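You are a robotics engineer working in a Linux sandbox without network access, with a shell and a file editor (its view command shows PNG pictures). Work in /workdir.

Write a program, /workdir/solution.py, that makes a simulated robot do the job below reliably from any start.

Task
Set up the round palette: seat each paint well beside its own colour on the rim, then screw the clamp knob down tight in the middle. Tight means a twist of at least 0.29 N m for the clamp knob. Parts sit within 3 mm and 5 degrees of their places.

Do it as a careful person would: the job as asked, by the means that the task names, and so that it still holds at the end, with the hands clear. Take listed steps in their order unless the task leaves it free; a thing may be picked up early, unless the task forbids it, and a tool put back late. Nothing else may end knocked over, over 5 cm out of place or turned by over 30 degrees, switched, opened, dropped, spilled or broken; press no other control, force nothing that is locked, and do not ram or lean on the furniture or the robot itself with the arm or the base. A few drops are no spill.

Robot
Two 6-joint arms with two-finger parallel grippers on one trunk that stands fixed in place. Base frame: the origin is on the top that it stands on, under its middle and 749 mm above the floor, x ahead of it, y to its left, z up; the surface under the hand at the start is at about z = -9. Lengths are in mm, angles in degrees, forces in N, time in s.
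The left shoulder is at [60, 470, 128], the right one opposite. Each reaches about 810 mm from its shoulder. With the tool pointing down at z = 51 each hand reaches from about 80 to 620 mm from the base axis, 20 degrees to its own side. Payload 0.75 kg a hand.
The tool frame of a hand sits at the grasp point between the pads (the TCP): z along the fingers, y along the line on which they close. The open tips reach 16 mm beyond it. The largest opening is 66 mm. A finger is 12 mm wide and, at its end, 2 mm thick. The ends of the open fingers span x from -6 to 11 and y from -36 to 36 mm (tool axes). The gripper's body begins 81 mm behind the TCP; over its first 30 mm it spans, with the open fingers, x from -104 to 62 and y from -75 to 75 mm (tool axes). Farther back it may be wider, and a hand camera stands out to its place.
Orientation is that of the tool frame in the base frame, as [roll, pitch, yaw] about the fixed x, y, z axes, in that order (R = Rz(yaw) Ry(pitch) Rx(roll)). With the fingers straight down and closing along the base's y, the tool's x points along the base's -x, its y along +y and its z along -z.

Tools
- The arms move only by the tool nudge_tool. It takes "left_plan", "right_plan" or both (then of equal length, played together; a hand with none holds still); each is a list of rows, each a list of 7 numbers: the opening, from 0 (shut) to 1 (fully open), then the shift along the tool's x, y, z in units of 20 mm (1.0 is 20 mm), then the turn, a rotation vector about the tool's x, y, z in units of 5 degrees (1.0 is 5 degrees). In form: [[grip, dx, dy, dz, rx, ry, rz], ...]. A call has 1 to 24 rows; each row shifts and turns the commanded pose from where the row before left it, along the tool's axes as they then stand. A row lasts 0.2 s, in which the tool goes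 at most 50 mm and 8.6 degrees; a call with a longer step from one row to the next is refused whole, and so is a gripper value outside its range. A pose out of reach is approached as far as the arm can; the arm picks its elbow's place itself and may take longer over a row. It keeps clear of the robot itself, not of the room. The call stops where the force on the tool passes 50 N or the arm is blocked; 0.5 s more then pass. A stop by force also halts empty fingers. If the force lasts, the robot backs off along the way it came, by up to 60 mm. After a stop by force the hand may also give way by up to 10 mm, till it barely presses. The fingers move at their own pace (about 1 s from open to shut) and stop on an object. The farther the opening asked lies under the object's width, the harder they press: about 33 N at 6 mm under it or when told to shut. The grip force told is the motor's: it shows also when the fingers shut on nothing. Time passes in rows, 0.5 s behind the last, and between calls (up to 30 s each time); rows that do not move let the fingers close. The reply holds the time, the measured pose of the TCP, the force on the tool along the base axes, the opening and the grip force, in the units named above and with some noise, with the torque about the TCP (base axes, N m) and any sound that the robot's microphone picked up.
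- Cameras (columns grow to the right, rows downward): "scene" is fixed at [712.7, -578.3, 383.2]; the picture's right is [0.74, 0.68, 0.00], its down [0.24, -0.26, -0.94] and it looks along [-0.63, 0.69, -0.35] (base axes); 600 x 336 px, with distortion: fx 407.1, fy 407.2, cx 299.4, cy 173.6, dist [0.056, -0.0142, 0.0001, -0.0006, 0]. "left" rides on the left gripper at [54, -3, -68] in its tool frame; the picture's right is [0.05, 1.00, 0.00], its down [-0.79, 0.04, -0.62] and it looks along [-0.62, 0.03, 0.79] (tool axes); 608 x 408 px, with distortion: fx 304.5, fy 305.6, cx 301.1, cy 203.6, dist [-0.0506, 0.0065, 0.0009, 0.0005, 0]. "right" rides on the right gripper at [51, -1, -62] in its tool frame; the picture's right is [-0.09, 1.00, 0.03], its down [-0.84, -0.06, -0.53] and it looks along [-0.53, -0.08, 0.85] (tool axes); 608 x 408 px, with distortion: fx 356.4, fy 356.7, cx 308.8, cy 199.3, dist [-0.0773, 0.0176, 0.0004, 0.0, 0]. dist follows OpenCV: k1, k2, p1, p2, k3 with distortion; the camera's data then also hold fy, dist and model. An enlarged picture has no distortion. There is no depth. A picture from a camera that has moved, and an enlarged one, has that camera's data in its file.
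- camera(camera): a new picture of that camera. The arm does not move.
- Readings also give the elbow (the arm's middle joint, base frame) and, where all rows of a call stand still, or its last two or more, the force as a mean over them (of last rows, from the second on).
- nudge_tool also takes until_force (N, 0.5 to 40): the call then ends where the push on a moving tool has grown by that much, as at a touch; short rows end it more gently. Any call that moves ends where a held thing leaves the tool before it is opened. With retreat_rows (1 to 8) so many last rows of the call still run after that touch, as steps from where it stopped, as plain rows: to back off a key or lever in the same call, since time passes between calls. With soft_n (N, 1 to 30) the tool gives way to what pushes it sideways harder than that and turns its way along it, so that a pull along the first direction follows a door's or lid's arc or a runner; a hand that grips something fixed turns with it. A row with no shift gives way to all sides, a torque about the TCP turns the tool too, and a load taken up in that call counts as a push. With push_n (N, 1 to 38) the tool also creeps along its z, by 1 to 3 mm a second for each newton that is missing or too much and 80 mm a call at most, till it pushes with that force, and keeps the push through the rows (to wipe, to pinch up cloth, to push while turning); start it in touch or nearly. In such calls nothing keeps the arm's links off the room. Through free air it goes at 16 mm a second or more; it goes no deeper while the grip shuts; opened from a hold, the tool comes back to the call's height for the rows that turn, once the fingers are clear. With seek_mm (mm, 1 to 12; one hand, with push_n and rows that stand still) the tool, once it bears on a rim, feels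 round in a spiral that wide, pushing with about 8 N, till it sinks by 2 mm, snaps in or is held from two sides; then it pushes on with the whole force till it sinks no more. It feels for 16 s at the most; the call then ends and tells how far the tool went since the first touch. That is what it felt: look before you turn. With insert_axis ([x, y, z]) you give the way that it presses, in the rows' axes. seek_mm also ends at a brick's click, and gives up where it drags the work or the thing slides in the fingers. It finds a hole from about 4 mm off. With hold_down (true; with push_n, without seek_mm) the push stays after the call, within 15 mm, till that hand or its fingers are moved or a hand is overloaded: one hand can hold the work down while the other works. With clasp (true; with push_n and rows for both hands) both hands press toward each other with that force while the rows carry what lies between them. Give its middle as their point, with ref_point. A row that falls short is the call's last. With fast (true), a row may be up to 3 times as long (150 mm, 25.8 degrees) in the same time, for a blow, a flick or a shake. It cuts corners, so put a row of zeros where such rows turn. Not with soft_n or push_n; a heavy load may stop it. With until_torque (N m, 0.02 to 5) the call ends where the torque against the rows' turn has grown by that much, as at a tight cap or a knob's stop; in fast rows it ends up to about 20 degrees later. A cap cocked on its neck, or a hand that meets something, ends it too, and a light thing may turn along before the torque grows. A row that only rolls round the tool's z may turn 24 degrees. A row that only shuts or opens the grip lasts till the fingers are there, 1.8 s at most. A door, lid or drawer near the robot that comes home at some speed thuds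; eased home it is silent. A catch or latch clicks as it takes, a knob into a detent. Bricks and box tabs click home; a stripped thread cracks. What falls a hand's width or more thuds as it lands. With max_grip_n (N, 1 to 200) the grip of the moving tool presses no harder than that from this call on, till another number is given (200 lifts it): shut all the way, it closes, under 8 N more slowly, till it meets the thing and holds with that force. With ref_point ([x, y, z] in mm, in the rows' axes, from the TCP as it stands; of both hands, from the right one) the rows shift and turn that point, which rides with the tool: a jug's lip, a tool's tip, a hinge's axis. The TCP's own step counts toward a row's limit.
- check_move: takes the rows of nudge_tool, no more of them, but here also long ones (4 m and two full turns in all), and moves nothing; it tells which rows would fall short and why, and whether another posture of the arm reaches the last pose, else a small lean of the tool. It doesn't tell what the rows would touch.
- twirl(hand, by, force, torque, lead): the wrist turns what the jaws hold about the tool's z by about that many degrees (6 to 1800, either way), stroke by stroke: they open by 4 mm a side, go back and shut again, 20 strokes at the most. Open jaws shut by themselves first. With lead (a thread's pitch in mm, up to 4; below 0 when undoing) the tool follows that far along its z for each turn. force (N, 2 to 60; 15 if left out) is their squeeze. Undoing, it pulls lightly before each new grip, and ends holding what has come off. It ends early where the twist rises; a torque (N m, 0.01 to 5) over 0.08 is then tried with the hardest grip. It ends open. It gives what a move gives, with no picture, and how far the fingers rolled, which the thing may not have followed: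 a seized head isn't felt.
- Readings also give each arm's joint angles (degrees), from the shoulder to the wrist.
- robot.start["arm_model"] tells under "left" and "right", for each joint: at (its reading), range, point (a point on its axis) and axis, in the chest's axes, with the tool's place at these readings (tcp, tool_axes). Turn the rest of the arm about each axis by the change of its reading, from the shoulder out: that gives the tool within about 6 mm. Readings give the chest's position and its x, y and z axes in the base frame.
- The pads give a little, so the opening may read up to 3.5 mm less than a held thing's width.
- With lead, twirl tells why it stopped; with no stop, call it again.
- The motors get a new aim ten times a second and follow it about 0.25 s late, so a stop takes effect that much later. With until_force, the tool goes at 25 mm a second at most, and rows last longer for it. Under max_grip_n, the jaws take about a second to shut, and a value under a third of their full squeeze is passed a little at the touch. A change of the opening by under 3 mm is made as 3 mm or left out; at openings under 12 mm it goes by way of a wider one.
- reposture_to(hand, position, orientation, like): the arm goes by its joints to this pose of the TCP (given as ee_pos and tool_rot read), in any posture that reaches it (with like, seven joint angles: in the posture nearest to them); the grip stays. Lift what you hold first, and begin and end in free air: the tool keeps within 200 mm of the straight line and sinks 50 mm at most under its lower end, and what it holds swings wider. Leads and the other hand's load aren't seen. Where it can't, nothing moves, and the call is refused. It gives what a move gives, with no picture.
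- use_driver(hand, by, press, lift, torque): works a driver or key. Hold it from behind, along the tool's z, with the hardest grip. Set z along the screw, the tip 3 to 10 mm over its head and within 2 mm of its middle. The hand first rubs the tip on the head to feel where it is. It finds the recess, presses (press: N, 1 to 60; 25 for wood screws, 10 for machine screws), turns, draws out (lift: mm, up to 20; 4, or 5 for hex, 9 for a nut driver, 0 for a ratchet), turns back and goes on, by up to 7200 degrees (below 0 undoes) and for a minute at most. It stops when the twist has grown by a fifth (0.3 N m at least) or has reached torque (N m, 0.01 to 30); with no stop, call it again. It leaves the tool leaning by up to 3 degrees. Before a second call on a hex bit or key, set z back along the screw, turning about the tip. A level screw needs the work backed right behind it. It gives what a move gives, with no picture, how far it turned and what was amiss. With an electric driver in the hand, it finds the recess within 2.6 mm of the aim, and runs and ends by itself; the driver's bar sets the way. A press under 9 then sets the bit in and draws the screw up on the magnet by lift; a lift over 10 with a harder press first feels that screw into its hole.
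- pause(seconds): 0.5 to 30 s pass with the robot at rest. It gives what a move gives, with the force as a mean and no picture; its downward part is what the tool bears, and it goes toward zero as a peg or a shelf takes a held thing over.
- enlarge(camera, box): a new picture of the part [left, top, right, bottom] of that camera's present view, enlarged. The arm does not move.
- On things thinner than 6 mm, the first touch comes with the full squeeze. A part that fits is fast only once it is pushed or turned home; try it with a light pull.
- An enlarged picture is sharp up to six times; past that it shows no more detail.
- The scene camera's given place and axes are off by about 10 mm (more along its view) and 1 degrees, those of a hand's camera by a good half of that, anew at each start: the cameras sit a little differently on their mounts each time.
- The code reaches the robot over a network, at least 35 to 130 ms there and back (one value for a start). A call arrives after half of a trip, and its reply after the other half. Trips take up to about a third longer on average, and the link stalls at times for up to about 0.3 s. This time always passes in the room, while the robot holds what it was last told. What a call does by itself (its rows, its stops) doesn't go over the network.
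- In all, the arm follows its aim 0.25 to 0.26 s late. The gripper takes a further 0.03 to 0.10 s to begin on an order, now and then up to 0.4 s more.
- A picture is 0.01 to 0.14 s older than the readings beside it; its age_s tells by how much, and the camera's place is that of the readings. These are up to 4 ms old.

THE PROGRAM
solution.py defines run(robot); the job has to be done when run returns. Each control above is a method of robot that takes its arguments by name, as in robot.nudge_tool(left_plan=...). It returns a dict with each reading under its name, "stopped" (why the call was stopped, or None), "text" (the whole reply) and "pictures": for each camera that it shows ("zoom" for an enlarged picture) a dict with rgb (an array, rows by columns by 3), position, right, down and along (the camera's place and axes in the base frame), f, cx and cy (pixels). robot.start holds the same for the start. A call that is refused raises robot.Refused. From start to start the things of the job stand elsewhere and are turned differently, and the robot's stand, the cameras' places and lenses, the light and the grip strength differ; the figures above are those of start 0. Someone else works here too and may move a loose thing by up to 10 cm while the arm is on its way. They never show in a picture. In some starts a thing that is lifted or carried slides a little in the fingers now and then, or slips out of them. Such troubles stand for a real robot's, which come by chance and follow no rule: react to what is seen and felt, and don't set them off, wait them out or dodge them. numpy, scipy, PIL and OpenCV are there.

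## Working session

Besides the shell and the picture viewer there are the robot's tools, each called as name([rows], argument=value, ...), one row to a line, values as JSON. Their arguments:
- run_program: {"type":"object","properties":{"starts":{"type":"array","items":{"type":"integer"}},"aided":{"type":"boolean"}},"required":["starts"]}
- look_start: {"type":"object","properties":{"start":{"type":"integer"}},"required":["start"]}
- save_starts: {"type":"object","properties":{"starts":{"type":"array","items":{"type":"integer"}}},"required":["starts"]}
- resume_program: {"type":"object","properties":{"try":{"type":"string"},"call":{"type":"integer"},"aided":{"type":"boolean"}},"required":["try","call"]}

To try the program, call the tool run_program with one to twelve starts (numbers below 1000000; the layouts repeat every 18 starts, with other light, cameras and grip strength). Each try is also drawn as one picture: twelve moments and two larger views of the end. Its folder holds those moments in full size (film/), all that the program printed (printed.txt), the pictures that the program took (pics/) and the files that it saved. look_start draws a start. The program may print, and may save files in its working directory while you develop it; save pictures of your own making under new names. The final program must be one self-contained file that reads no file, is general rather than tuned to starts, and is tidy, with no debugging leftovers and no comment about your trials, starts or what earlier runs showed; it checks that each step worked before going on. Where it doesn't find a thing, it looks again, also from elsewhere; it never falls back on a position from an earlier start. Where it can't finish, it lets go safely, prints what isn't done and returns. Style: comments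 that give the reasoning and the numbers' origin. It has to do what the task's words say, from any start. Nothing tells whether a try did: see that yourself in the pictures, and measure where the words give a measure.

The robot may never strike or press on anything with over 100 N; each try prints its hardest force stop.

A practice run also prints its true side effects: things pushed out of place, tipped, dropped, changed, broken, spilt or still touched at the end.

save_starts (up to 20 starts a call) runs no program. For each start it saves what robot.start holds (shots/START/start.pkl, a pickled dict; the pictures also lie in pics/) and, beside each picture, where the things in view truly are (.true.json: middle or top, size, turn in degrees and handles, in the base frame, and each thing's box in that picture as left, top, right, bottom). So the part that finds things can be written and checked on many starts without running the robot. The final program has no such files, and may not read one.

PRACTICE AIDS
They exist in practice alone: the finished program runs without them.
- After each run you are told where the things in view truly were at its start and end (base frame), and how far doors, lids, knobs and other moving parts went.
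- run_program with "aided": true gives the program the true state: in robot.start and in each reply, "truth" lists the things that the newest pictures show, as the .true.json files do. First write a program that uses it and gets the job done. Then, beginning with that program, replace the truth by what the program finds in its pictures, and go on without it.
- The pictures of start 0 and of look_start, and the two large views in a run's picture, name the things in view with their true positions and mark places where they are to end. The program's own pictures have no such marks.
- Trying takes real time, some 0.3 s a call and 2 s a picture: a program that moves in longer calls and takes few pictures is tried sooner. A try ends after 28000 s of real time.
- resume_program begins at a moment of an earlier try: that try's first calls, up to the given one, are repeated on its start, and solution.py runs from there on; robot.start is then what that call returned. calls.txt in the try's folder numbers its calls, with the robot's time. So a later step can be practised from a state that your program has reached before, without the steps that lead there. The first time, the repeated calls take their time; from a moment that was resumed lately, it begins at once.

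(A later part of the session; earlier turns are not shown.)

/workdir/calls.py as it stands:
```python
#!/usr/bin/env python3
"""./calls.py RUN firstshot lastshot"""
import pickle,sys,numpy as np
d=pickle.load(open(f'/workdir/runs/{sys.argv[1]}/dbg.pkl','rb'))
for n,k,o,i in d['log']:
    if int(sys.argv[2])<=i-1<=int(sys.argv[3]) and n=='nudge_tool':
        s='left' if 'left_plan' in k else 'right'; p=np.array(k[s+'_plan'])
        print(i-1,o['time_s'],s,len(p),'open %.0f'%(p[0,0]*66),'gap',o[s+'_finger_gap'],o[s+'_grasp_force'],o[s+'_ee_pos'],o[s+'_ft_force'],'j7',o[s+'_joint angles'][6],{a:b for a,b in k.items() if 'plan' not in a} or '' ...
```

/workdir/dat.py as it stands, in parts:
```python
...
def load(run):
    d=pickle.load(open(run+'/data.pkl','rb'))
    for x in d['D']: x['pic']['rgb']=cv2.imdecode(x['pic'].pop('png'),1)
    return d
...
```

```bash
cd /workdir && cat src/i_job.py
```

```text
# ------------------------------------------------------------------------------------------
# The job
# ------------------------------------------------------------------------------------------

# Where a thing is to go: the poses that it passes at the end, and the pocket if it is one.
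Goal = collections.namedtuple("Goal", "path pocket")
Way = collections.namedtuple("Way", "cost hand grasp goal")

# How a well enters its pocket: (mm outward, mm of its heel over the rim, degrees nose down).
# The pocket leaves about 1 mm of play, less than the arm's scatter. So the nose is dipped in
# where the pocket is wider and slid to the hub: the ribs then guide it, and the heel drops in.
FUNNEL = ((4, 28, 10), (4, 11, 10), (4, 2, 10), (-2, 2, 10))
PITCH = 1.25        # of the stud's M8 thread
TIGHT = 0.29        # N m
KNOB_PUSH = 25.0    # N: with it the tips' friction on the flange doubles the twist that the pads pass on
RIM_PUSH = 20.0     # N: at 85 mm from the middle, fingertips and table then resist about 1 N m


class Job:
    def __init__(self, robot):
        self.robot = robot
        self.hands = [Hand(robot, side) for side in SIDES]
        self.scene = Scene(self.hands)
        self.hand = self.hands[0]       # the hand at work
        self.load = None                # the thing that it carries,
        self.held = self.source = None  # its pose in the tool's frame, and where it was taken from
        self.lost = None                # a thing that has left the fingers unseen
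        self.on_stud = self.tight = False
        self.setbacks = 0
        self.idle_twists = []           # what the wrist reads after turning the knob freely

    def attempt(self, step, *arguments):
        """Tells whether a step worked. If not, the hand gets free so that the work can go on."""
        try:
            step(*arguments)
            return True
        except (Trouble, self.robot.Refused) as trouble:
            print(f"Setback: {trouble}")
            self.setbacks += 1
            note("TROUBLE", trouble)  #D
            self.let_go()
            return False

    def let_go(self):
        """Put back what is still held, or note where it was lost; then open the fingers and back out."""
        hand, thing = self.hand, self.load
        if thing and not self.on_stud:      # a knob whose thread has caught would carry the palette off
            hand.grip(0)
            thing.frame = hand.tool @ self.held
            self.lost = thing
            for place in (thing.origin, self.source):
                if self.load and self.holds(thing) and self.is_free(place, thing) and hand.reaches(self.tool_for(place), 0):
                    with contextlib.suppress(Trouble):
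                        self.set_down(place)
        self.load = None
        hand.grip(max(hand.opening, min(hand.gap + 16, FULL_GAP)))
        hand.withdraw()

    def is_free(self, place, thing):
        return all(distance(place, other.frame) > 35 for other in self.scene.things if other is not thing)

    def holds(self, thing):
        return thing.widths[0] < self.hand.gap < thing.widths[1]

    # --- Choosing how to move a thing ---

    def has_room(self, thing, tool):
        """Whether the open fingers and the gripper's body keep clear of the other things."""
        others = self.scene.obstacles(thing)
        tips = apply(tool, FINGERTIP + np.outer(np.linspace(-1, 1, 15), [0, thing.opening / 2 + 4, 0]))
        others = others[others[:, 2] > tips[:, 2].min() - 2]
        return (np.all(length(tips[:, None, :2] - others[:, :2]) > 9)
                and gripper_corners(tool)[:, 2].min() > self.scene.stud()[2] + 5)

    def ways(self, thing, frame, goals):
        """The ways to bring a thing from this pose to one of the goals, the best first."""
        def strain(hand, grasp, path):
            tools = [place @ grasp.tool for place in path]
            tools.append(shift(z=max(0, hand.cruise - tools[0][2, 3])) @ tools[0])
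            fine = all(map(hand.reaches, tools)) and self.has_room(thing, tools[-2])
            return max(map(hand.strain, tools)) if fine else np.inf

        ways = []
        for hand, grasp in itertools.product(self.hands, thing.grasps()):
            cost = grasp.cost + strain(hand, grasp, [shift(z=60) @ frame, frame]) / 2
            if cost < np.inf:
                ways += [Way(cost + strain(hand, grasp, goal.path), hand, grasp.tool, goal) for goal in goals]
        return sorted((way for way in ways if way.cost < np.inf), key=lambda way: way.cost)

    def into_pocket(self, pocket):
        kit, seat = self.scene.kit, self.scene.seat(pocket)
        heel = shift(kit.corners[1, 0], 0, -kit.well_height)
        path = [seat @ shift(out, 0, kit.pocket_depth + up) @ heel @ turn(y=-dip) @ inverse(heel)
                for out, up, dip in FUNNEL]
        return Goal(path + [seat @ shift(z=-1)], pocket)

    def well_ways(self, well):
        """The ways home; after them, those to a stopover from which a fresh grasp gets it there."""
        wells, home = self.scene.wells, [self.into_pocket(well.home)]
        taken = {other.pocket for other in wells if other is not well}
        if well.home not in taken:
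            yield from self.ways(well, well.frame, home)
        stopovers = [self.into_pocket(k) for k in set(range(6)) - taken - {well.home, well.pocket}]
        stopovers += [Goal([other.origin], None) for other in wells
                      if all(distance(other.origin, thing.frame) > 70 for thing in self.scene.things)]
        useful = [goal for goal in stopovers if well.home in taken or self.ways(well, goal.path[-1], home)]
        yield from (way._replace(cost=way.cost + 100) for way in self.ways(well, well.frame, useful))

    def knob_ways(self, knob):
        goals = [Goal([pose(self.scene.stud(), (0, 0, yaw))], None) for yaw in range(0, 360, 45)]
        return self.ways(knob, knob.frame, goals)

    def choose(self, thing, ways):
        """The first of the ways on which the robot would not meet itself."""
        for way in itertools.islice(ways, 150):
            self.hand = self.scene.use(way.hand)
            if way.hand.route(thing.frame @ way.grasp) and way.hand.route(way.goal.path[-1] @ way.grasp):
                note("==", thing.name, way.hand.side, way.cost, way.grasp[:3, 3], "lean", 180 - tilt_of(way.grasp), "pocket", way.goal.pocket, "spare", way.hand.chain.spare(thing.frame @ way.grasp), way.hand.chain.spare(way.goal.path[-1] @ way.grasp))  #D
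                return way
        self.lost = thing       # it may have been mistaken for something else, or moved since
        raise Trouble(f"neither hand can bring {thing.name} from {thing.frame[:2, 3].round()} to its place")

    # --- Picking up and putting down ---

    def take(self, thing, ways_of):
        """Pick a thing up, and give the goal that this grasp was chosen for."""
        for _ in range(5):
            planned = thing.frame
            _, hand, grasp, goal = self.choose(thing, ways_of(thing))
            hand.opening = thing.opening
            # It may have been moved meanwhile, so look from afar and again just before gripping.
            for height, go in ((60, hand.travel), (20, hand.move)):
                go(shift(z=height) @ thing.frame @ grasp)
                if not self.scene.spot(thing, hand.look(), thing.frame[:3, 3], 140):
                    self.scene.search(thing)
                    break
                if distance(thing.frame, planned) > 15 or length(turn_of(inverse(planned) @ thing.frame)) > 12:
                    break
            else:
                hand.lower(thing.frame @ grasp)
                note("  at", inverse(thing.frame) @ hand.tool @ inverse(grasp), hand.force)  #D
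                hand.grip(0)
                if not self.holds(thing):
                    raise Trouble(f"the fingers shut to {hand.gap} mm, not on {thing.name}")
                # The fingers centre the thing between them; otherwise it lies as it was met.
                met = inverse(hand.tool) @ thing.frame @ grasp
                self.load, self.source = thing, thing.frame
                self.held = pose(met[:3, 3] * [1, 0, 1]) @ inverse(grasp)
                hand.rise(25)
                self.see_load()
                return goal
        raise Trouble(f"{thing.name} was elsewhere each time that the hand got there")

    def see_load(self):
        """Measure how the load lies in the fingers: it may have slid, or swivelled between the pads."""
        hand, thing, view = self.hand, self.load, self.hand.look()
        pinch = pose(FINGERTIP)

        def fit(swivel, spread):
            held = pinch @ turn(y=swivel) @ inverse(pinch) @ self.held
            return thing.fit(view, hand.tool @ held, spread, inverse(held) @ pinch)

        found = fit(0, (1, 0.2, 1, 0.15, 0.15, 0.5))
        if found.support < 0.72:    # the fingers hide half of it, so a swivel counts only if it fits far better
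            freer = [fit(swivel, (2, 0.3, 2, 0.5, 0.5, 2)) for swivel in (0, 7, -7, 15, -15, 25, -25)]
            note("  freer", found.support, np.array([f.support for f in freer]) * 10)  #D
            found = max([found] + freer, key=lambda other: other.support
                        - 0.015 * length(turn_of(inverse(hand.tool @ self.held) @ other.frame)))
        note("  held", inverse(hand.tool @ self.held) @ found.frame, found.support, found.shown, hand.gap, hand.force)  #D
        if found.support < 0.5 or not self.holds(thing):
            raise Trouble(f"{thing.name} is not to be seen in the fingers")
        thing.frame, self.held = found.frame, inverse(hand.tool) @ found.frame
        return view

    def tool_for(self, frame):
        """The tool's pose that puts the load at this one."""
        return frame @ inverse(self.held)

    def carry(self, place):
        """Bring the load to a place over the palette, which is worked out anew once that is in view."""
        for _ in range(3):
            aim = place()
            self.hand.travel(self.tool_for(aim))
            self.check()
            if distance(aim, place()) < 12:
                return
        raise Trouble("the palette was elsewhere each time that the hand got there")

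    def steer(self, place, touch):
        """Bring the load to a place close by. Where friction holds it short, aim once more and beyond."""
        beyond = np.zeros(3)
        for _ in range(2):
            self.hand.move(self.tool_for(pose(beyond) @ place()), 3, touch)
            self.check()
            error = self.load.frame[:3, 3] - place()[:3, 3]
            note("  OFF", int(beyond.any()), inverse(place()) @ self.load.frame, self.hand.force)  #D
            if length(error[:2]) < 2.5 and error[2] < 3.5:
                return
            beyond = -error.clip(-4, 4) * touch     # a free move counts from the measured pose anyway

    def check(self):
        """See the load and the palette in one picture, so that the arm's errors cancel."""
        if not self.scene.see_palette(self.see_load()):
            raise Trouble("the palette is not under the hand")

    def release(self):
        self.hand.grip(self.load.release)
        self.load = None

    def set_down(self, frame):
        self.hand.travel(self.tool_for(shift(z=25) @ frame))
        self.hand.lower(self.tool_for(shift(z=-1) @ frame))
        self.load.frame = frame
        self.release()
        self.hand.rise(22)

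    # --- The wells ---

    def unseated(self):
        return [well for well in self.scene.wells if well.pocket != well.home]

    def urgency(self, well):
        """A well that lies on the palette goes first, then awkward ones, while the pockets beside theirs are free."""
        way = next(self.well_ways(well), None)
        if not way or any(other.pocket == well.home for other in self.scene.wells):
            return -1 if way and well.pocket is not None else -2
        return way.cost + 1000 * (distance(well.frame, self.scene.palette) < self.scene.kit.radius)

    def move_well(self):
        well = max(self.unseated(), key=self.urgency)
        goal = self.take(well, self.well_ways)
        well.pocket = None
        if goal.pocket is None:
            return self.set_down(goal.path[-1])
        for _ in range(3):
            self.carry(lambda: self.into_pocket(goal.pocket).path[0])
            for stage in range(1, len(goal.path)):
                self.steer(lambda: self.into_pocket(goal.pocket).path[stage], touch=stage > 1)
            aside, proud = self.misfit(well.frame, goal.pocket)
            note("  DOWN", aside, proud)  #D
            if aside < 4 and proud < self.scene.kit.pocket_depth - 3:       # it will drop the rest
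                break
        else:
            raise Trouble(f"{well.name} does not go into its pocket")
        self.release()
        well.pocket = goal.pocket
        self.hand.rise(22)

    def misfit(self, frame, pocket):
        """How far the worst corners of a well at this pose lie beside and above their places."""
        corners = self.scene.kit.corners
        errors = apply(inverse(self.scene.seat(pocket)) @ frame, corners) - corners
        return length(errors[:, :2]).max(), errors[:, 2].max()

    def sits(self, well, view):
        """Whether the well looks seated. One that rides on a rib or the rim is over 3 mm proud."""
        seat = self.scene.seat(well.pocket)
        found = well.fit(self.scene.without_loose(view), seat, (3, 3, 3, 3, 3, 4))
        aside, proud = self.misfit(found.frame, well.pocket)
        note("  SITS", well.name, inverse(seat) @ found.frame, found.support, found.shown, aside, proud, np.angle(well.colour, deg=True))  #D
        if found.shown < 0.6 and any(distance(seat, thing.frame) < 60 for thing in self.scene.things
                                     if thing not in self.scene.seated()):
            return True     # something lies on it; it is looked at again when that is gone
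        well.frame = found.frame
        return found.support > 0.7 and aside < 2.5 and proud < 2.2

    def inspect_wells(self):
        """Check all the wells in the palette; one that looks amiss gets a second look from another side."""
        doubtful = self.scene.seated()
        for view in itertools.islice(self.scene.palette_views(), 2):
            doubtful = [well for well in doubtful if not self.sits(well, view)]
            if not doubtful:
                break
        for well in doubtful:
            print(f"Setback: {well.name} does not sit flat in its pocket")
            self.setbacks += 1
            well.pocket = None
        self.scene.name_wells()

    # --- The knob ---

    def clamp(self):
        scene = self.scene
        if not self.on_stud:
            self.set_on_stud()
        # The nearer arm is the stiffer one, so it turns the knob while the other holds the palette.
        self.hand = min(self.hands, key=lambda hand: length(scene.stud() - hand.chain.shoulder))
        held_at = self.hold_palette(scene.use(scene.other(self.hand)))
        # The wrist rolls within its range, and keeps the gripper's long side 60 degrees from the other hand.
        away = wrap(self.hand.bearing(scene.stud()) - held_at + 180)
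        first, last = np.clip([away - 120, away + 120], -160, 160)
        note("  rolls", first, last)  #D
        self.run_down(first, last - first)
        self.tighten(first, last - first)
        scene.other(self.hand).withdraw()
        self.hand.grip(scene.knob.opening)
        note("  END", truth(self.hand))  #D

    def sunk(self):
        """How far the knob's underside was last seen below the stud's top."""
        return self.scene.stud()[2] - self.scene.knob.frame[2, 3]

    def set_on_stud(self):
        """Lower the knob onto the stud, which it must meet within about 1 mm, and start the thread."""
        scene, knob = self.scene, self.scene.knob
        yaw = yaw_of(self.take(knob, self.knob_ways).path[0])
        hand = self.hand

        def over_stud(height):
            return pose(scene.stud() + [0, 0, height], (0, 0, yaw))

        self.carry(lambda: over_stud(15))
        for _ in range(4):
            self.steer(lambda: over_stud(8), touch=False)
            self.on_stud = True
            self.steer(lambda: over_stud(3), touch=False)
            hand.move(self.tool_for(over_stud(-4)), 3, touch=True)
            self.check()
            note("  K", knob.frame[:3, 3] - scene.stud(), tilt_of(knob.frame), hand.force)  #D
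            if self.sunk() < 0.7:       # that much is the pictures' error, so it may be resting on the top
                hand.stand(2, push_n=6, seek_mm=4)
                hand.stand(6, push_n=1)
            self.stroke(150)
            self.check()
            # The thread begins 1 to 3 mm up the hole, so depth tells little. A light pull tells if it has caught.
            sunk, tool = self.sunk(), hand.tool
            hand.move(shift(z=6) @ tool, 3, touch=True)
            self.check()
            note("  K pull", sunk, self.sunk(), hand.tool[2, 3] - tool[2, 3], hand.force)  #D
            if self.sunk() > sunk - 1.5:
                hand.move(tool, 3, touch=True)
                self.release()
                return hand.withdraw()
            self.on_stud = False
        raise Trouble("the knob's thread does not catch")

    def stroke(self, angle):
        """Turn the held knob clockwise by this angle, or as far as the wrist goes. Tells whether the twist rose."""
        hand, axis = self.hand, pose(self.scene.knob.frame[:3, 3])
        helix = (axis @ pose((0, 0, -part * PITCH / 360), (0, 0, -part)) @ inverse(axis) @ hand.tool
                 for part in np.arange(7.5, angle + 1, 7.5))
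        poses = [hand.tool, *itertools.takewhile(hand.reaches, helix)]
        # Aiming 3 mm low till the last row gives a light push, which keeps the knob on its thread.
        stopped = hand.follow([shift(z=-3) @ tool for tool in poses] + poses[-1:], touch=True, until_torque=0.12)
        note("  stroke", hand.angles[5], hand.gap, hand.twist, hand.force, self.scene.other(hand).force, truth(hand), stopped)  #D
        if not stopped:
            self.idle_twists.append(hand.twist)
        return bool(stopped)

    def see_knob(self, view):
        """Bring the knob on its stud, and the palette under it, up to date."""
        scene, sunk = self.scene, self.sunk()
        if not scene.see_palette(view):
            raise Trouble("the palette is not under the hand")
        found = scene.knob.fit(view, pose(scene.stud() - [0, 0, sunk]), (1.5, 1.5, 3, 0.5, 0.5, 0.1))
        note("  knob", turn(z=-yaw_of(self.hand.tool))[:3, :3] @ (found.frame[:3, 3] - scene.stud()), found.support, found.shown, yaw_of(scene.palette))  #D
        if found.support < 0.5:
            if sunk < 5:        # deeper than that, it cannot have come off
                self.on_stud, self.lost = False, scene.knob
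            raise Trouble("the knob is not to be seen on the stud")
        scene.knob.frame = found.frame

    def regrip(self, roll, clear):
        """Take the knob afresh, with the wrist at this roll."""
        hand, knob = self.hand, self.scene.knob

        def grasp(height):
            return pose(knob.frame[:3, 3]) @ knob.grasp(hand.bearing(knob.frame[:3, 3]) - roll, clear=clear + height)

        hand.grip(knob.release)
        if length(hand.tool[:3, 3] - grasp(0)[:3, 3]) < 10 and tilt_of(hand.tool) > 175:
            hand.rise(5)        # tips that brush the flange would turn the knob back
            hand.go(hand.swing(hand.tool, grasp(6)))
        else:
            hand.travel(grasp(25))
        self.see_knob(hand.look())
        hand.lower(grasp(0))
        hand.grip(0)
        note("  regrip", hand.side, hand.gap, hand.force, self.sunk())  #D
        if not self.holds(knob):
            raise Trouble(f"the fingers shut to {hand.gap} mm, not on the knob")

    def hold_palette(self, hand):
        """Press the rim down with shut fingers, leaning outward to leave room. Gives the spot's bearing."""
        scene = self.scene

        def on_rim(bearing, height):    # the tip's corner, midway across the rim
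            return pointing_down(scene.palette[:3, 3] + polar(0.89 * scene.kit.radius, bearing, height),
                                 bearing, 38) @ pose(-FINGER[2])

        # Straight towards its own shoulder the wrist would be at its limit; ahead of that there is most room.
        ahead = np.array([45, 60, 35, 75, 90, -45, -35, -60])
        bearings = hand.bearing(scene.palette[:3, 3]) + 180 - hand.outward * ahead
        bearings = sorted((b for b in bearings if hand.reaches(on_rim(b, 0)) and hand.reaches(on_rim(b, 60))),
                          key=lambda b: hand.strain(on_rim(b, 0)) // 10)
        bearing = next((b for b in bearings if hand.route(on_rim(b, 0))), None)
        if bearing is None:
            raise Trouble(f"the {hand.side} hand cannot reach the rim")
        hand.travel(on_rim(bearing, 25))
        hand.grip(0)
        if not scene.see_palette(hand.look()) or distance(hand.tool, on_rim(bearing, 25)) > 20:
            raise Trouble("the palette is not under the hand")
        hand.move(on_rim(bearing, 12), 5)
        hand.move(on_rim(bearing, 2), 3, touch=True)
        hand.press(RIM_PUSH)
        note("  hold", hand.side, bearing, hand.force, inverse(on_rim(bearing, 0)) @ hand.tool)  #D
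        if abs(hand.tool[2, 3] - on_rim(bearing, 0)[2, 3]) > 5:
            raise Trouble(f"the {hand.side} hand has not come to rest at the rim's height")
        return bearing

    def run_down(self, roll, span):
        """Turn the knob stroke by stroke till it is about a turn short of the wells."""
        kit, turned, start = self.scene.kit, 0, self.sunk()
        home = kit.stud_top - (kit.well_height - kit.pocket_depth)
        while turned < 12 * 360:        # twice the thread's length
            self.regrip(roll, 3)
            to_go = home - self.sunk()      # the pictures give this to about 0.7 mm
            if turned > 900 and self.sunk() < min(start + 1, 4):
                self.on_stud = False
                raise Trouble("the knob turns without going down")
            if to_go < 1.3 or (self.stroke(min(span, (to_go - 1) / PITCH * 360)) and to_go < 2.5):
                return
            turned += span
        raise Trouble("the knob has not come down on the wells")

    def tighten(self, roll, span):
        """Go on in small steps, reading the twist after each.

        The reading comes from the wrist motor and chatters by 0.1 N m, so the aim is twice the twist
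        asked for. The longer the pads slip short of it, the more of that margin is given up.
        """
        hand, aim = self.hand, 2.3 * TIGHT
        friction = max(np.mean(self.idle_twists or 0), 0.12)        # the wrist alone reads at least this
        for _ in range(int(4 * 360 / span)):
            self.regrip(roll, 1)
            hand.press(KNOB_PUSH)
            twists, turned = [], 0
            seen = []  #D
            while turned < span - 8 and length(hand.force) < 43 and not self.tight:     # a call stops at 50 N
                step = 8 if len(twists) > 2 and max(twists[-2:]) < 0.1 else 2.5
                hand.urge(roll=step)
                turned += step
                twists.append(hand.twist - friction)
                seen.append([turned, *truth(hand), twists[-1] * 100, hand.force[2]])  #D
                if twists[-1] > TIGHT / 2:
                    aim = max(aim - 0.0015 * step, 1.25 * TIGHT)
                self.tight = np.sum(twists[-4:]) / 4 > aim or twists[-1] > 2.6 * TIGHT
            note("  TWIST", friction, aim, hand.gap, hand.force, self.tight, *("\n   " + " ".join("%3.0f" % x for x in row) for row in np.array(seen).T))  #D
            hand.move(hand.tool)        # takes back the push and the twist
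            if self.tight:
                return
        raise Trouble("the twist on the knob does not rise far enough")

    # --- All of it ---

    def work(self):
        self.clear_away()
        self.scene.survey()
        for _ in range(30):     # six wells, their stopovers, the knob, and setbacks
            if self.unseated():
                self.attempt(self.move_well)
            else:
                self.attempt(self.clamp)
                self.clear_away()
            if self.tight or self.setbacks > 10:
                return
            self.take_stock()

    def take_stock(self):
        if self.on_stud:
            self.attempt(self.see_knob, next(self.scene.palette_views()))
        if self.lost:
            self.scene.search(self.lost)
            self.lost = None
        if not self.on_stud:
            self.inspect_wells()

    def clear_away(self):
        """Back both hands out and park them: the one at work first, unless the other is in its way."""
        hand, other = self.hand, self.scene.other(self.hand)
        for step in (other.withdraw, hand.withdraw, hand.park, other.park, hand.park):
            with contextlib.suppress(Trouble, self.robot.Refused):
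                step()
        note("  away", truth(hand), truth(other))  #D

    def report(self):
        missing = [f"{well.name} is not seated" for well in self.unseated()]
        missing += ["no well is seated"] * (not self.scene.wells) + ["the clamp knob is not tight"] * (not self.tight)
        print("Not done: " + "; ".join(missing) if missing else "Done: six wells are seated and the knob is tight.")


def run(robot):
    job = Job(robot)
    job.attempt(job.work)
    job.clear_away()
    job.report()
```

```bash
cd /workdir && cat src/f_hand.py src/g_things.py src/dev.py
```

```text
# ------------------------------------------------------------------------------------------
# A hand with its camera
# ------------------------------------------------------------------------------------------

Shot = collections.namedtuple("Shot", "hand picture readings gap")


def camera_pose(picture):
    axes = np.array([picture["right"], picture["down"], picture["along"]]).T
    return pose(picture["position"], turn_of(axes))


class Hand(Arm):
    def __init__(self, robot, side):
        super().__init__(robot, side)
        self.given_mount = self.mount = inverse(self.tool) @ camera_pose(robot.start["pictures"][side])
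        self.cruise = 150.0     # the least height at which the tool travels; lowered once the table is known

    def shoot(self):
        picture = self.robot.camera(camera=self.side)["pictures"][self.side]
        # The arm creeps a little after a move; the camera's given place tells where it is by now.
        self.readings = self.chain.solve(camera_pose(picture) @ inverse(self.given_mount))
        picture["index"] = len(SHOTS); SHOTS.append(dict(side=self.side, readings=self.readings, gap=self.gap, tool=self.tool, mount=self.mount, png=cv2.imencode(".png", picture["rgb"])[1], pic={k: v for k, v in picture.items() if k != "rgb"}))  #D
        return Shot(self, picture, self.readings, self.gap)

    def view(self, shot):
        tool = self.chain.forward(shot.readings + self.offsets)
        return View(shot.picture, tool @ self.mount).without(*(apply(tool, b) for b in finger_bodies(shot.gap)))

    def look(self):
        return self.view(self.shoot())

    def find_mount(self, shots):
        """Measure where the camera really sits, from the shot that shows the fingers best."""
        fits = [View(shot.picture, self.given_mount).fit(finger_edges(shot.gap), np.eye(4), (6, 6, 6, 0.3, 0.3, 0.3),
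                                                        (20, 14, 8, 4, 2, 1)) for shot in shots]
        best = max(fits, key=lambda found: found.support)
        note("mount", self.side, best.frame, np.array([f.support for f in fits]) * 10)  #D
        if best.support < 0.6:
            raise Trouble(f"the {self.side} camera does not show its fingers")
        self.mount = inverse(best.frame) @ self.given_mount

    def viewpoint(self, point, height, twist=0.0, back=0.0):
        """A pose over the point, or as near as the arm reaches; the camera looks ahead of the fingers."""
        bearing = self.bearing(point)
        poses = (pointing_down(point + polar(-short, bearing, height) - polar(back, bearing + twist), bearing + twist)
                 for short in range(0, 250, 10))
        return next(filter(self.reaches, poses), None)

    def shots_from(self, poses):
        """A shot from each of the poses that the arm can get to."""
        for target in poses:
            way = target is not None and self.route(target)
            if way:
                self.opening = FULL_GAP
                self.go(way)
                yield self.shoot()

    def above(self, tool):
        """The pose at cruising height over this one, drawn in if the arm is too short for that."""
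        tool = shift(z=max(0, self.cruise - tool[2, 3])) @ tool
        return pose(polar(1.3 * min(0, self.chain.spare(tool) - 5), self.bearing(tool[:3, 3]))) @ tool

    def route(self, target):
        """A way to the target that passes over everything on the table, or None."""
        start = self.tool
        first, last = self.above(start), self.above(target)
        for stops in ([first, last], [first, self.station(330, 45, max(first[2, 3], last[2, 3])), last]):
            poses = (self.straight(start, first) + sum(map(self.swing, stops, stops[1:]), [])
                     + self.straight(last, target, 20))
            if min(map(mast_clearance, poses)) >= min(0, mast_clearance(start)) and self.allows(poses):
                return poses
        return None

    def go(self, poses, touch=False):
        stopped = self.follow(poses, touch) if poses else "there is no clear way"
        if stopped:
            raise Trouble(f"the {self.side} arm did not get there: {stopped}")

    def travel(self, target):
        self.go(self.route(target))

    def move(self, target, step=10.0, touch=False):
        self.go(self.straight(self.tool, target, step), touch)

    def lower(self, target):
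        """Come down to a pose. No joint reverses on the last 4 mm, which is then good to about 1 mm."""
        self.move(shift(z=4) @ target, 5)
        self.move(target, 3, touch=True)

    def rise(self, height):
        self.move(shift(z=height) @ self.tool, 6)

    def withdraw(self):
        """Back out along the fingers, as far as the arm can."""
        if self.tool[2, 3] < self.cruise:
            poses = self.straight(self.tool, self.tool @ shift(z=-100), 15)
            self.follow(list(itertools.takewhile(lambda tool: self.reaches(tool, 0), poses)))

    def park(self):
        """Out of the other arm's way, on this arm's own side."""
        home = self.station(260, 10, 250)
        if length(self.tool[:3, 3] - home[:3, 3]) > 30:
            self.travel(home)


def calibrate(hands, sightings):
    """Find the joints' zero errors and the kit's size from fits of a 190 mm palette to several shots.

    With the right values, every shot shows the palette level and in one place. Gives its pose, its
    size, and the scatter that is left as a multiple of the fits' own.
    """
    def seen(shot, in_camera, v):
        scaled = pose(in_camera[:3, 3] * v[12], turn_of(in_camera))
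        offsets = v[:12].reshape(2, 6)[hands.index(shot.hand)]
        return shot.hand.chain.forward(shot.readings + offsets) @ shot.hand.mount @ scaled

    def errors(v):
        out = [v[:12] / np.tile([1, 0.6, 0.6, 2.7, 1.3, 2.4], 2)]      # the wrist's zeros are the least sure
        for shot, in_camera in sightings:
            error = inverse(pose(v[13:16], (0, 0, v[16]))) @ seen(shot, in_camera, v)
            error = error @ turn(z=-60 * round(yaw_of(error) / 60))     # the pockets are all alike
            out.append(parts_of(error) / [0.5, 0.5, length(in_camera[:3, 3]) / 200, 0.35, 0.35, 0.35])
        return np.concatenate(out)

    start = np.r_[np.zeros(12), 1.0]
    first = seen(*sightings[0], start)
    best = least_squares(errors, np.r_[start, first[:3, 3], yaw_of(first)], x_scale="jac")
    for hand, offsets in zip(hands, best.x[:12].reshape(2, 6)):
        hand.offsets = offsets
    return pose(best.x[13:16], (0, 0, best.x[16])), best.x[12], np.std(best.fun[12:])
# ------------------------------------------------------------------------------------------
# The loose parts: how each is seen and gripped
# ------------------------------------------------------------------------------------------

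# The tool's pose in the thing's frame, and how much less welcome it is than the best grasp.
Grasp = collections.namedtuple("Grasp", "tool cost")


def tip_drop(lean):
    """How far a leaning fingertip's corner lies below its middle; the tip is 10.4 mm wide."""
    return 5.2 * abs(np.sin(np.radians(lean)))


class Well:
    """A paint well. Seated wells leave no room between them, so it is pinched by one wall."""

    opening, release = 22.0, 16.0       # the gap on the way to the wall, and on letting go
    widths = (0.8, 7.0)                 # the gap reads within these while the wall is held

    def __init__(self, kit, frame, colour):
        self.kit, self.colour = kit, colour
        self.frame = self.origin = frame
        self.height, self.body, self.outline = kit.well_height, kit.well_body, kit.well_strip.points
        self.name = "a well"
        self.home = self.pocket = None      # the pocket where it belongs, and the one it sits in

    def grasps(self):
        """The curved wall is free in any pocket. A side wall and a lean serve to reach farther."""
        corners = self.kit.corners
        walls = ((corners[3], 90, 0), (corners[:2].mean(0), -30, 25), (corners[-2:].mean(0), 30, 25))
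        for (point, heading, cost), flip, lean in itertools.product(walls, (0, 180), (0, 12, -12, 22, -22, 32, -32)):
            depth = self.kit.paint_depth - 2 - tip_drop(lean)       # the tips stay 2 mm over the paint
            yield Grasp(pointing_down(point - [0, 0, depth], heading + flip, lean) @ pose(-FINGERTIP), cost + abs(lean))

    def fit(self, view, guess, spread, pivot=np.eye(4)):
        found = fit_well(view, self.kit, guess, spread, pivot)
        mark(view, self.kit.well(view.eye(found.frame)), found)  #D
        if found.support > 0.7:
            self.colour += well_tint(view, self.kit, found.frame)
        return found

    def hue_error(self, colour):
        return np.abs(np.angle(colour / self.colour, deg=True))

    def resembles(self, rgb):
        return np.minimum(np.abs(chroma(rgb + 10)), 0.6) * (self.hue_error(chroma(rgb)) < 20)

    def find(self, view, around, half):
        """What may be this well, the likeliest first: by its hue and by where it was last seen."""
        wells = sorted(find_wells(view, self.kit, around, half),
                       key=lambda w: self.hue_error(w[1]) + min(distance(w[0].frame, self.frame) / 3, 10))
        return [found for found, colour in wells if self.hue_error(colour) < 20]


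class Knob:
    """The clamp knob, gripped across its head."""

    name = "the clamp knob"
    opening, release = 50.0, 42.0

    def __init__(self, kit, frame):
        self.kit, self.height = kit, 0.0
        self.frame = self.origin = frame
        self.widths = (2 * kit.head_radius - 8, 2 * kit.head_radius + 4)
        angles = np.arange(0, 360, 15)
        self.outline = polar(kit.head_radius, angles, kit.knob_height)
        self.body = np.r_[polar(kit.flange_radius, angles), self.outline]

    def grasp(self, heading, lean=0.0, clear=3.0):
        """The tips stay `clear` mm over the flange, and the head lies mid-pad, 2 mm along the tool's x."""
        tips = [0, 0, self.kit.flange_height + clear + tip_drop(lean)]
        return pointing_down(tips, heading, lean) @ shift(-2, 0, -FINGERTIP[2])

    def grasps(self):
        for heading, lean in itertools.product(range(0, 360, 30), (0, 12, -12, 22, -22, 32, -32)):
            yield Grasp(self.grasp(heading, lean), 2 * abs(lean))

    def fit(self, view, guess, spread, pivot=np.eye(4)):
        found = fit_knob(view, self.kit, guess, spread, pivot)
        mark(view, self.kit.knob(view.eye(found.frame)), found)  #D
        return found

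    def resembles(self, rgb):
        return np.exp(-rgb.max(-1) / 50)

    def find(self, view, around, half):
        return find_knobs(view, self.kit, around, half)


def find_askew(view, thing, around, half):
    """A thing that has fallen on or against something, the best fit first.

    Wherever its colour shows, it is sought at several heights and on planes of several slopes.
    """
    grid = plan_grid(around, int(half / 4), 4)
    likeness = cv2.GaussianBlur(thing.resembles(view.sample(view.rgb, grid)) * view.sample(view.clear, grid), (0, 0), 3)
    slopes = np.r_[np.zeros((1, 3)), polar(18, range(0, 360, 60)), polar(36, range(0, 360, 36))]
    fits = []
    for _ in range(3):
        i, j = np.unravel_index(likeness.argmax(), likeness.shape)
        cv2.circle(likeness, (int(j), int(i)), 9, 0, -1)
        ray = view.frame[:3, 3] - grid[i, j]
        for height, slope in itertools.product((4, 19, 34), slopes):
            plane = pose(grid[i, j] + ray * height / ray[2], slope)
            fits += [thing.fit(view, plane @ found.frame, (4, 4, 4, 5, 5, 4))
                     for found in thing.find(view.relative_to(plane), np.zeros(3), 18)]
    return sorted((found for found in fits if found.support > 0.7), key=lambda found: -found.support * found.shown)
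np.set_printoptions(suppress=True,linewidth=220,precision=1,floatmode='fixed')
import pickle
SHOTS=[];OUT=open('notes.txt','w')
def six(T): return np.r_[T[:3,3],turn_of(T)]
def note(*a):
    print(file=OUT,flush=True,*[f'[{len(SHOTS)-1}]']+[('%.2f'%x if isinstance(x,(float,np.floating)) else six(x) if getattr(x,'shape',0)==(4,4) else x) for x in a])
MARKS=[]
def mark(view,edges,fit):
    MARKS.append((getattr(view,'index',-1),view.project(apply(fit.frame,edges.points)).astype(np.float32)))
_run=run
LOG=[];MOVES=[]
class Spy:
    def __init__(s,r): s.r=r;s.start=r.start;s.Refused=r.Refused
    def __getattr__(s,n):
        def f(**k):
            o=getattr(s.r,n)(**k)
            if n not in('camera',): LOG.append((n,k,{a:b for a,b in o.items() if a!='pictures'},len(SHOTS)))
            return o
        return f
def run(robot):
    try: _run(Spy(robot))
    except Trouble as e: print(e)
    finally: pickle.dump(dict(shots=SHOTS,marks=MARKS,log=LOG,moves=MOVES,start={k:v for k,v in robot.start.items() if k!='pictures'}),open('dbg.pkl','wb'))
def truth(hand):
    t={x['name']:x for x in hand.reply.get('truth',[])}
    if 'clamp knob' not in t or 'round palette' not in t: return [np.nan,np.nan]
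    return [(t['round palette']['yaw']-t['clamp knob']['yaw'])%360,t['round palette']['yaw']]
```

```bash
cd /workdir && cat src/h_scene.py; ./calls.py 045_start6 131 131 | cut -c1-260 | head -50
```

```text
# ------------------------------------------------------------------------------------------
# Keeping track of what is where
# ------------------------------------------------------------------------------------------

# Stations (radius, swing to the middle, twist) from which the two cameras cover all that the arms
# reach, and further ones for when something is missed.
SURVEY = [(230, 15, 0), (230, 30, 45), (380, 15, 45), (380, 45, 120), (340, 72, 0)]
SECOND_SURVEY = [(260, 30, 120), (320, 45, 0), (320, 45, -45), (260, 45, -120), (300, 10, -45), (430, 50, 0)]
TABLE = -9.0        # the table's height as the task gives it, good to a centimetre
TRAY = 6.0          # how much higher a thing stands on a tray


class Scene:
    def __init__(self, hands):
        self.hands = hands
        self.kit, self.table = Kit(), TABLE
        self.palette = self.knob = None
        self.pockets = None     # for each paint, the pocket beside its colour
        self.wells = []

    @property
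    def things(self):
        return self.wells + [self.knob]

    def seat(self, pocket):
        return self.palette @ self.kit.seat(pocket)

    def stud(self):
        return apply(self.palette, [0, 0, self.kit.stud_top])

    def other(self, hand):
        return self.hands[1 - self.hands.index(hand)]

    def use(self, hand):
        """Give this hand the table to itself."""
        self.other(hand).park()
        return hand

    def ground(self, view):
        """Where the camera's axis meets the level midway between table and trays."""
        place, axis = view.frame[:3, 3], view.frame[:3, 2]
        return place + axis * (self.table + TRAY / 2 - place[2]) / axis[2]

    def tour(self, hand, stations):
        return self.use(hand).shots_from([hand.station(radius, inward, 300, twist, 12)
                                          for radius, inward, twist in stations])

    def survey(self):
        """Find everything, and measure the cameras' and the arms' errors on the way."""
        shots = []
        for hand in self.hands:
            own = list(self.tour(hand, SURVEY))
            hand.find_mount(own)
            shots += own
        for stations in (SECOND_SURVEY, SURVEY, None):
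            try:
                if self.palette is None:
                    self.measure_palette(shots)
                return self.find_parts([shot.hand.view(shot) for shot in shots])
            except Trouble as trouble:
                if not stations:
                    raise
                print(f"Looking again: {trouble}")
                shots += [shot for hand in self.hands for shot in self.tour(hand, stations)]

    def measure_palette(self, shots):
        """Look at the palette from four postures of each arm: that tells its size and calibrates them."""
        rim = np.array([0, 0, self.kit.rim_height])
        views = (shot.hand.view(shot) for shot in shots[::-1])
        fits = (find_palette(view, self.kit, self.ground(view) + rim, 330) for view in views)
        found = next((found for found in fits if found and found.shown > 0.5), None)
        if not found:
            raise Trouble("the palette is not to be seen")
        sightings = []
        for hand in self.hands[::-1]:
            middle = np.r_[found.frame[:2, 3], self.table] + rim
            postures = ((200, 0, 30), (110, 90, 0), (70, -20, 0), (110, -90, 0), (150, 45, 30), (150, -45, 30))
            own = []
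            for shot in self.use(hand).shots_from(hand.viewpoint(middle, *posture) for posture in postures):
                view = hand.view(shot)
                again = find_palette(view, self.kit, middle, 150)
                if again:
                    mark(view, self.kit.palette, again)  #D
                    found, middle[:2] = again, again.frame[:2, 3]
                    own.append((shot, inverse(view.frame) @ found.frame))
                if len(own) == 4:
                    break
            if len(own) < 3:
                raise Trouble(f"the {hand.side} camera made out the palette only {len(own)} times")
            sightings += own
        palette, size, scatter = calibrate(self.hands, sightings)
        note("calibrated", len(sightings), palette, size * 190, scatter, self.hands[0].offsets, self.hands[1].offsets)  #D
        if scatter > 2.5:
            for hand in self.hands:
                hand.offsets = np.zeros(6)
            raise Trouble("the pictures do not agree on where the palette is")
        self.palette, self.kit = palette, Kit(size)
        self.table = palette[2, 3] - self.kit.rim_height
        for hand in self.hands:
            hand.cruise = self.stud()[2] + 46       # a held well passes 15 mm over the stud
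        # Glare can wash out a patch of the rim, so the colour wheel is read as a whole.
        tints = sum(rim_tints(shot.hand.view(shot), self.kit, palette) for shot, _ in sightings)
        wheels = [(first + way * np.arange(6)) % 6 for first in range(6) for way in (1, -1)]
        self.pockets = min(wheels, key=lambda wheel: wheel_error(tints[wheel]))

    def find_parts(self, views):
        kit = self.kit
        wells = distinct([well for view in views
                          for well in find_wells(view, kit, self.ground(view) + [0, 0, kit.well_height], 330)])
        knobs = [knob for view in views for knob in find_knobs(view, kit, self.ground(view), 330)]
        for f, c in wells: note("well", f.frame, f.support, f.shown, np.angle(c, deg=True), abs(c))  #D
        for f, _ in distinct([(f, 0) for f in knobs]): note("knob", f.frame, f.support, f.shown)  #D
        if len(wells) < 6 or not knobs:
            raise Trouble(f"{len(wells)} of the six wells and {'the' if knobs else 'no'} knob were seen")
        chosen, _ = linear_sum_assignment([hue_errors(colour) - 40 * found.support * found.shown
                                           for found, colour in wells])
        self.wells = [Well(kit, level(wells[k][0].frame), wells[k][1]) for k in chosen]
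        self.knob = Knob(kit, level(max(knobs, key=lambda found: found.support * found.shown).frame))
        self.name_wells()

    def name_wells(self):
        """Each paint occurs once, so neighbouring hues are told apart by their order."""
        _, paints = linear_sum_assignment([hue_errors(well.colour) ** 2 for well in self.wells])
        for well, paint in zip(self.wells, paints):
            well.name, well.home = f"the {PAINTS[paint]} well", self.pockets[paint]

    def seated(self):
        return [well for well in self.wells if well.pocket is not None]

    def without_loose(self, view):
        """The view less the knob and the loose wells, where they may hide a part of the palette."""
        return view.without(*(apply(thing.frame, thing.body) for thing in self.things if thing not in self.seated()
                              and distance(thing.frame, self.palette) < self.kit.radius + 40))

    def see_palette(self, view):
        """Bring the palette's pose up to date. Tells whether the view shows it."""
        kit, seated, view = self.kit, self.seated(), self.without_loose(view)

        def fit(guess):     # seated wells hide the ribs, and stand in for them
            seats = [kit.seat(well.pocket) for well in seated]
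            bare = view.without(*(apply(guess @ seat, kit.well_body) for seat in seats))
            edges = sum(map(kit.well_top[::3].moved, seats), kit.palette[bare.shows(apply(guess, kit.palette.points))])
            return view.fit(edges, level(guess), (4, 4, 2, 0.5, 0.5, 2))

        found = fit(self.palette)
        note("  palette", inverse(level(self.palette)) @ found.frame, found.support, found.shown)  #D
        if found.support < 0.65:        # it may have been pushed or turned
            ring = view.fit(kit.ring, level(self.palette), (10, 10, 2, 0.5, 0.5, 0.1), (14, 8, 5, 3)).frame
            guesses = [ring @ turn(z=angle) for angle in range(-24, 25, 6)]
            anew = find_palette(view, kit, self.palette[:3, 3], 150)
            if anew:
                guesses.append(anew.frame)
            # All six pockets look alike, so the colours have to tell which is which.
            moved = max((fit(min((guess @ turn(z=angle) for angle in range(0, 360, 60)),
                                 key=lambda frame: wheel_error(rim_tints(view, kit, frame)[self.pockets])))
                         for guess in guesses), key=lambda other: other.support)
            note("  palette anew", inverse(level(self.palette)) @ moved.frame, moved.support, moved.shown)  #D
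            if moved.support > found.support + 0.1:
                found = moved
        mark(view, kit.palette, found)  #D
        if found.support < 0.4:
            return False
        self.palette = found.frame
        for well in seated:
            well.frame = self.seat(well.pocket)
        return True

    def views_of(self, point, height, back):
        """Views of a point from four sides, first by the hand that is nearer to it."""
        for hand in sorted(self.hands, key=lambda hand: length(point - hand.tool[:3, 3])):
            poses = (hand.viewpoint(point, height, twist, back) for twist in (0, 90, 160, -90))
            yield from map(hand.view, self.use(hand).shots_from(poses))

    def palette_views(self):
        yield from filter(self.see_palette, self.views_of(self.palette[:3, 3], 100, 35))
        raise Trouble("the palette is no longer to be seen")

    def adopt(self, thing, fits):
        """Take the first of these fits that is not simply another thing. Tells whether there is one."""
        for found in fits:
            if all(length(found.frame[:3, 3] - other.frame[:3, 3]) > 18 for other in self.things if other is not thing):
                note("  spot", thing.name, inverse(thing.frame) @ found.frame, found.support, found.shown, len(fits))  #D
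                # A small tilt is the fit's error: what stands on the table or a tray is level.
                thing.frame = level(found.frame) if tilt_of(found.frame) < 6 else found.frame
                return True
        return False

    def spot(self, thing, view, around, half):
        """Bring a thing's pose up to date, if it shows in its old place or on the level round a point."""
        fits = thing.find(view, np.r_[around[:2], self.table + TRAY / 2 + thing.height], half)
        in_place = thing.fit(view, thing.frame, (6, 6, 4, 1, 1, 4))
        rivals = [found.support for found in fits if distance(found.frame, in_place.frame) < 20]
        if in_place.support > max(rivals, default=0.7) - 0.03 and in_place.shown > 0.5:
            fits.insert(0, in_place)
        return self.adopt(thing, fits)

    def search(self, thing):
        """Look for a thing round where it was last seen, then all over the table."""
        place = np.r_[thing.frame[:2, 3], self.table + thing.height]
        for view in self.views_of(place, 150, 20):
            known = [apply(other.frame, other.outline) for other in self.things
                     if other is not thing and distance(other.frame, thing.frame) < 200]
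            if self.adopt(thing, find_askew(view.without(*known, margin=1), thing, place, 160)):
                return
        views = [hand.view(shot) for hand in self.hands for shot in self.tour(hand, SURVEY + SECOND_SURVEY)]
        fits = [found for view in views for found in thing.find(view, self.ground(view) + [0, 0, thing.height], 330)]
        if not self.adopt(thing, sorted(fits, key=lambda found: -found.support * found.shown)):
            raise Trouble(f"{thing.name} is nowhere to be seen right side up")

    def obstacles(self, thing):
        """Points along the tops of all the other things."""
        rim = polar(np.array([[0.77], [0.88], [1]]) * self.kit.radius, np.arange(0, 360, 4)).reshape(-1, 3)
        return np.concatenate([apply(other.frame, other.outline) for other in self.things if other is not thing]
                              + [apply(self.palette, rim), [self.stud()]])
131 872.2 right 2 open 42 gap 42.4 0.0 [225.1, 15.8, 55.6] [4.7, 10.8, -2.0] j7 -158.0  
131 873.4 right 1 open 42 gap 42.4 0.0 [223.7, 16.5, 55.6] [4.3, 10.8, -1.4] j7 -158.1  
131 874.6 right 1 open 0 gap 26.8 33.0 [223.3, 16.6, 55.8] [4.6, 12.1, -1.5] j7 -158.4  
131 875.3 right 1 open 0 gap 26.8 33.1 [223.3, 16.5, 55.8] [3.0, 10.9, 1.0] j7 -158.4  
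131 876.1 right 1 open 0 gap 26.8 33.3 [223.3, 16.5, 55.8] [3.2, 10.6, 3.0] j7 -158.4  
131 876.9 right 1 open 0 gap 26.8 32.6 [223.3, 16.5, 55.8] [2.7, 8.3, 3.9] j7 -158.4  
131 877.7 right 1 open 0 gap 26.8 32.8 [223.3, 16.4, 55.8] [2.5, 7.4, 4.6] j7 -158.4  
131 878.4 right 1 open 0 gap 26.8 32.9 [223.4, 16.4, 55.8] [2.5, 6.3, 5.4] j7 -158.4  
131 879.2 right 1 open 0 gap 26.8 33.0 [223.4, 16.4, 55.8] [2.6, 5.6, 8.2] j7 -158.4  
131 880.0 right 1 open 0 gap 26.8 32.6 [223.4, 16.4, 55.8] [1.4, 4.0, 8.9] j7 -158.4  
131 880.8 right 1 open 0 gap 26.8 32.9 [223.4, 16.4, 55.8] [0.9, 2.9, 10.3] j7 -158.5  
131 881.6 right 1 open 0 gap 26.8 32.7 [223.4, 16.5, 55.7] [0.8, 2.1, 10.1] j7 -158.5  
131 882.4 right 1 open 0 gap 26.8 33.1 [223.5, 17.0, 55.7] [0.5, 2.5, 12.3] j7 -158.4  
131 883.1 right 1 open 0 gap 26.8 33.2 [223.6, 16.8, 55.7] [0.2, 0.4, 15.9] j7 -158.4  
131 883.9 right 1 open 0 gap 26.8 33.0 [223.6, 17.0, 55.7] [1.2, -1.1, 14.5] j7 -158.4  
131 884.7 right 1 open 0 gap 26.8 32.6 [223.6, 17.2, 55.7] [-0.6, -0.7, 17.1] j7 -158.4  
131 885.5 right 1 open 0 gap 26.8 32.4 [223.6, 17.9, 55.5] [0.1, -2.2, 19.0] j7 -158.4  
131 886.2 right 1 open 0 gap 26.8 33.0 [223.7, 18.2, 55.5] [-0.7, -1.4, 19.8] j7 -158.4  
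131 887.0 right 1 open 43 gap 42.6 0.0 [219.2, 21.1, 52.7] [-1.7, -0.3, 1.4] j7 -158.4  stopped in row 1 (right hand): the force on the tool passed its limit at 50 N (the reading
131 889.0 right 7 open 43 gap 42.9 0.0 [220.4, 13.3, 148.0] [-0.4, 0.8, -4.2] j7 -158.5  
131 891.2 left 8 open 0 gap 0.0 23.8 [304.2, 134.5, 126.7] [-0.6, -0.2, -4.9] j7 75.9  
131 896.6 right 24 open 43 gap 42.9 0.1 [354.9, -286.0, 215.7] [6.2, 4.0, 2.1] j7 -53.7  
131 899.8 right 13 open 43 gap 42.9 0.0 [320.2, -419.3, 252.6] [5.6, 1.5, 2.9] j7 1.5  
131 904.1 left 18 open 0 gap 0.0 23.5 [313.7, 427.2, 250.5] [-2.0, -0.8, -4.3] j7 -1.2  
131 909.5 left 20 open 66 gap 66.0 0.0 [218.4, 45.9, 110.6] [-2.5, 7.2, -0.7] j7 -1.0  
```

```bash
cd /workdir && cat calls.py; python3 -c "
import pickle
D=pickle.load(open('runs/045_start6/dbg.pkl','rb'))
for n,k,o,s in D['log']:
    if o.get('stopped') and 'force' in o['stopped']: print(s,o['text'])
"; grep -n "regrip\|hold \|TROUBLE" runs/045_start6/notes.txt | cut -c1-200
```

```text
#!/usr/bin/env python3
"""./calls.py RUN firstshot lastshot"""
import pickle,sys,numpy as np
d=pickle.load(open(f'/workdir/runs/{sys.argv[1]}/dbg.pkl','rb'))
for n,k,o,i in d['log']:
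    if int(sys.argv[2])<=i-1<=int(sys.argv[3]) and n=='nudge_tool':
        s='left' if 'left_plan' in k else 'right'; p=np.array(k[s+'_plan'])
        print(i-1,o['time_s'],s,len(p),'open %.0f'%(p[0,0]*66),'gap',o[s+'_finger_gap'],o[s+'_grasp_force'],o[s+'_ee_pos'],o[s+'_ft_force'],'j7',o[s+'_joint angles'][6],{a:b for a,b in k.items() if 'plan' not in a} or '',(o['stopped'] or '')[:90])
132 time_s: 887.0
left_ee_pos: [277.8, 80.5, 30.3]
left_tool_rot: [-177.5, -39.0, -116.9]
left_ft_force: [-1.0, 1.5, 1.4]
left_mean force: [1.76, 1.69, 1.19]
left_wrist_torque: [-0.07, -0.02, 0.05]
left_finger_gap: 0.0
left_grasp_force: 23.4
left_joint angles: [45.7, 20.5, 0.0, 112.0, 55.1, 45.2, 70.0]
left_elbow: [171.9, 354.9, 387.8]
right_ee_pos: [219.2, 21.1, 52.7]
right_tool_rot: [-177.1, -3.1, 49.2]
right_ft_force: [-1.7, -0.3, 1.4]
right_mean force: [-0.51, -1.81, 19.13]
right_wrist_torque: [0.03, -0.15, 0.01]
right_finger_gap: 42.6
right_grasp_force: 0.0
right_joint angles: [71.5, 33.9, 0.0, 74.0, 1.6, 68.1, -158.4]
right_elbow: [129.0, -264.9, 344.0]
right joints allow a turn about the tool's z of: [330.0, -10.0]
chest position: [-0.1, 0.0, 127.9]
chest axes: [[1.0, 0.0, 0.0001], [0.0, 1.0, 0.0], [-0.0001, 0.0, 1.0]]
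stops so far: 1, the hardest at 50 N
stopped in row 1 (right hand): the force on the tool passed its limit at 50 N (the readings are from after the stop); the commanded pose is now the measured one
224:[93] TROUBLE the palette is not under the hand
231:[95]   hold left 64.16 [-3.8  7.2 20.6] [ 2.7 -5.3  1.9  0.9  1.7  0.2]
235:[96]   regrip right 26.90 [ 0.6 -0.9  3.2] 0.42
239:[97]   regrip right 27.00 [-3.8 -9.7  0.5] 1.17
243:[98]   regrip right 27.20 [-0.8 -0.6  3.1] 1.69
247:[99]   regrip right 26.70 [-3.3 -8.9 -0.4] 2.15
251:[100]   regrip right 27.00 [-2.2 -6.5  1.8] 2.14
255:[101]   regrip right 27.20 [0.6 3.3 3.5] 2.24
259:[102]   regrip right 26.70 [-1.4 -2.7  3.0] 2.48
263:[103]   regrip right 27.20 [1.4 1.3 6.8] 2.76
267:[104]   regrip right 26.80 [-0.8 -2.1  1.3] 3.03
271:[105]   regrip right 26.70 [-0.6 -3.0  1.3] 3.33
275:[106]   regrip right 26.90 [-3.1 -9.3  0.3] 3.43
279:[107]   regrip right 27.30 [-0.4 -1.7  3.0] 3.54
283:[108]   regrip right 27.30 [-2.0 -4.5  0.7] 3.85
287:[109]   regrip right 26.70 [1.9 1.0 5.8] 3.76
291:[110]   regrip right 27.30 [ 0.4 -1.3  3.4] 3.94
295:[111]   regrip right 26.90 [-3.3 -9.6 -0.2] 4.14
299:[112]   regrip right 27.00 [1.3 1.8 3.3] 4.28
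303:[113]   regrip right 27.00 [ 0.1 -1.7  2.4] 4.86
307:[114]   regrip right 26.90 [-1.4 -1.8  4.0] 4.87
311:[115]   regrip right 26.90 [-3.5 -7.0  1.6] 4.98
315:[116]   regrip right 27.00 [-1.2 -1.8  3.3] 5.34
319:[117]   regrip right 26.70 [-2.3 -6.4  0.6] 5.59
323:[118]   regrip right 26.70 [-1.5 -3.4  2.9] 5.43
327:[119]   regrip right 26.70 [0.5 2.3 4.3] 5.58
331:[120]   regrip right 27.30 [-1.0 -5.1  1.2] 5.86
335:[121]   regrip right 27.30 [-0.8 -1.2  3.0] 6.06
339:[122]   regrip right 26.70 [-1.0 -0.4  2.4] 6.47
343:[123]   regrip right 27.20 [-2.9 -5.8  1.5] 6.27
347:[124]   regrip right 26.80 [-1.7 -8.5  0.7] 6.49
351:[125]   regrip right 27.20 [0.1 0.5 3.1] 6.50
355:[126]   regrip right 26.80 [-0.7 -1.3  3.3] 7.00
359:[127]   regrip right 26.90 [-3.8 -8.4  0.0] 6.95
368:[128]   regrip right 27.20 [-2.0 -4.5  2.5] 7.00
377:[129]   regrip right 26.90 [-0.3 -0.8  5.1] 7.58
386:[130]   regrip right 27.20 [0.7 2.3 3.9] 8.16
395:[131]   regrip right 26.80 [ 4.6 12.1 -1.5] 8.62
396:[131] TROUBLE the right hand feels nothing under it
402:[133]   hold right 295.89 [-3.9 -7.6 21.2] [ 4.0  3.8  3.2 -1.1  2.1 -0.6]
407:[134]   regrip left 26.90 [-0.6  1.3  3.0] 8.48
410:[135]   regrip left 26.80 [ 0.8 -3.6  5.0] 8.64
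419:[136]   regrip left 27.30 [-2.1  2.7  3.5] 8.72
429:[137]   regrip left 26.80 [-3.3  8.3  1.8] 9.26
438:[138]   regrip left 27.00 [-0.9  3.7  2.5] 9.58
447:[139]   regrip left 26.70 [ 1.0 -5.3  0.7] 9.97
```

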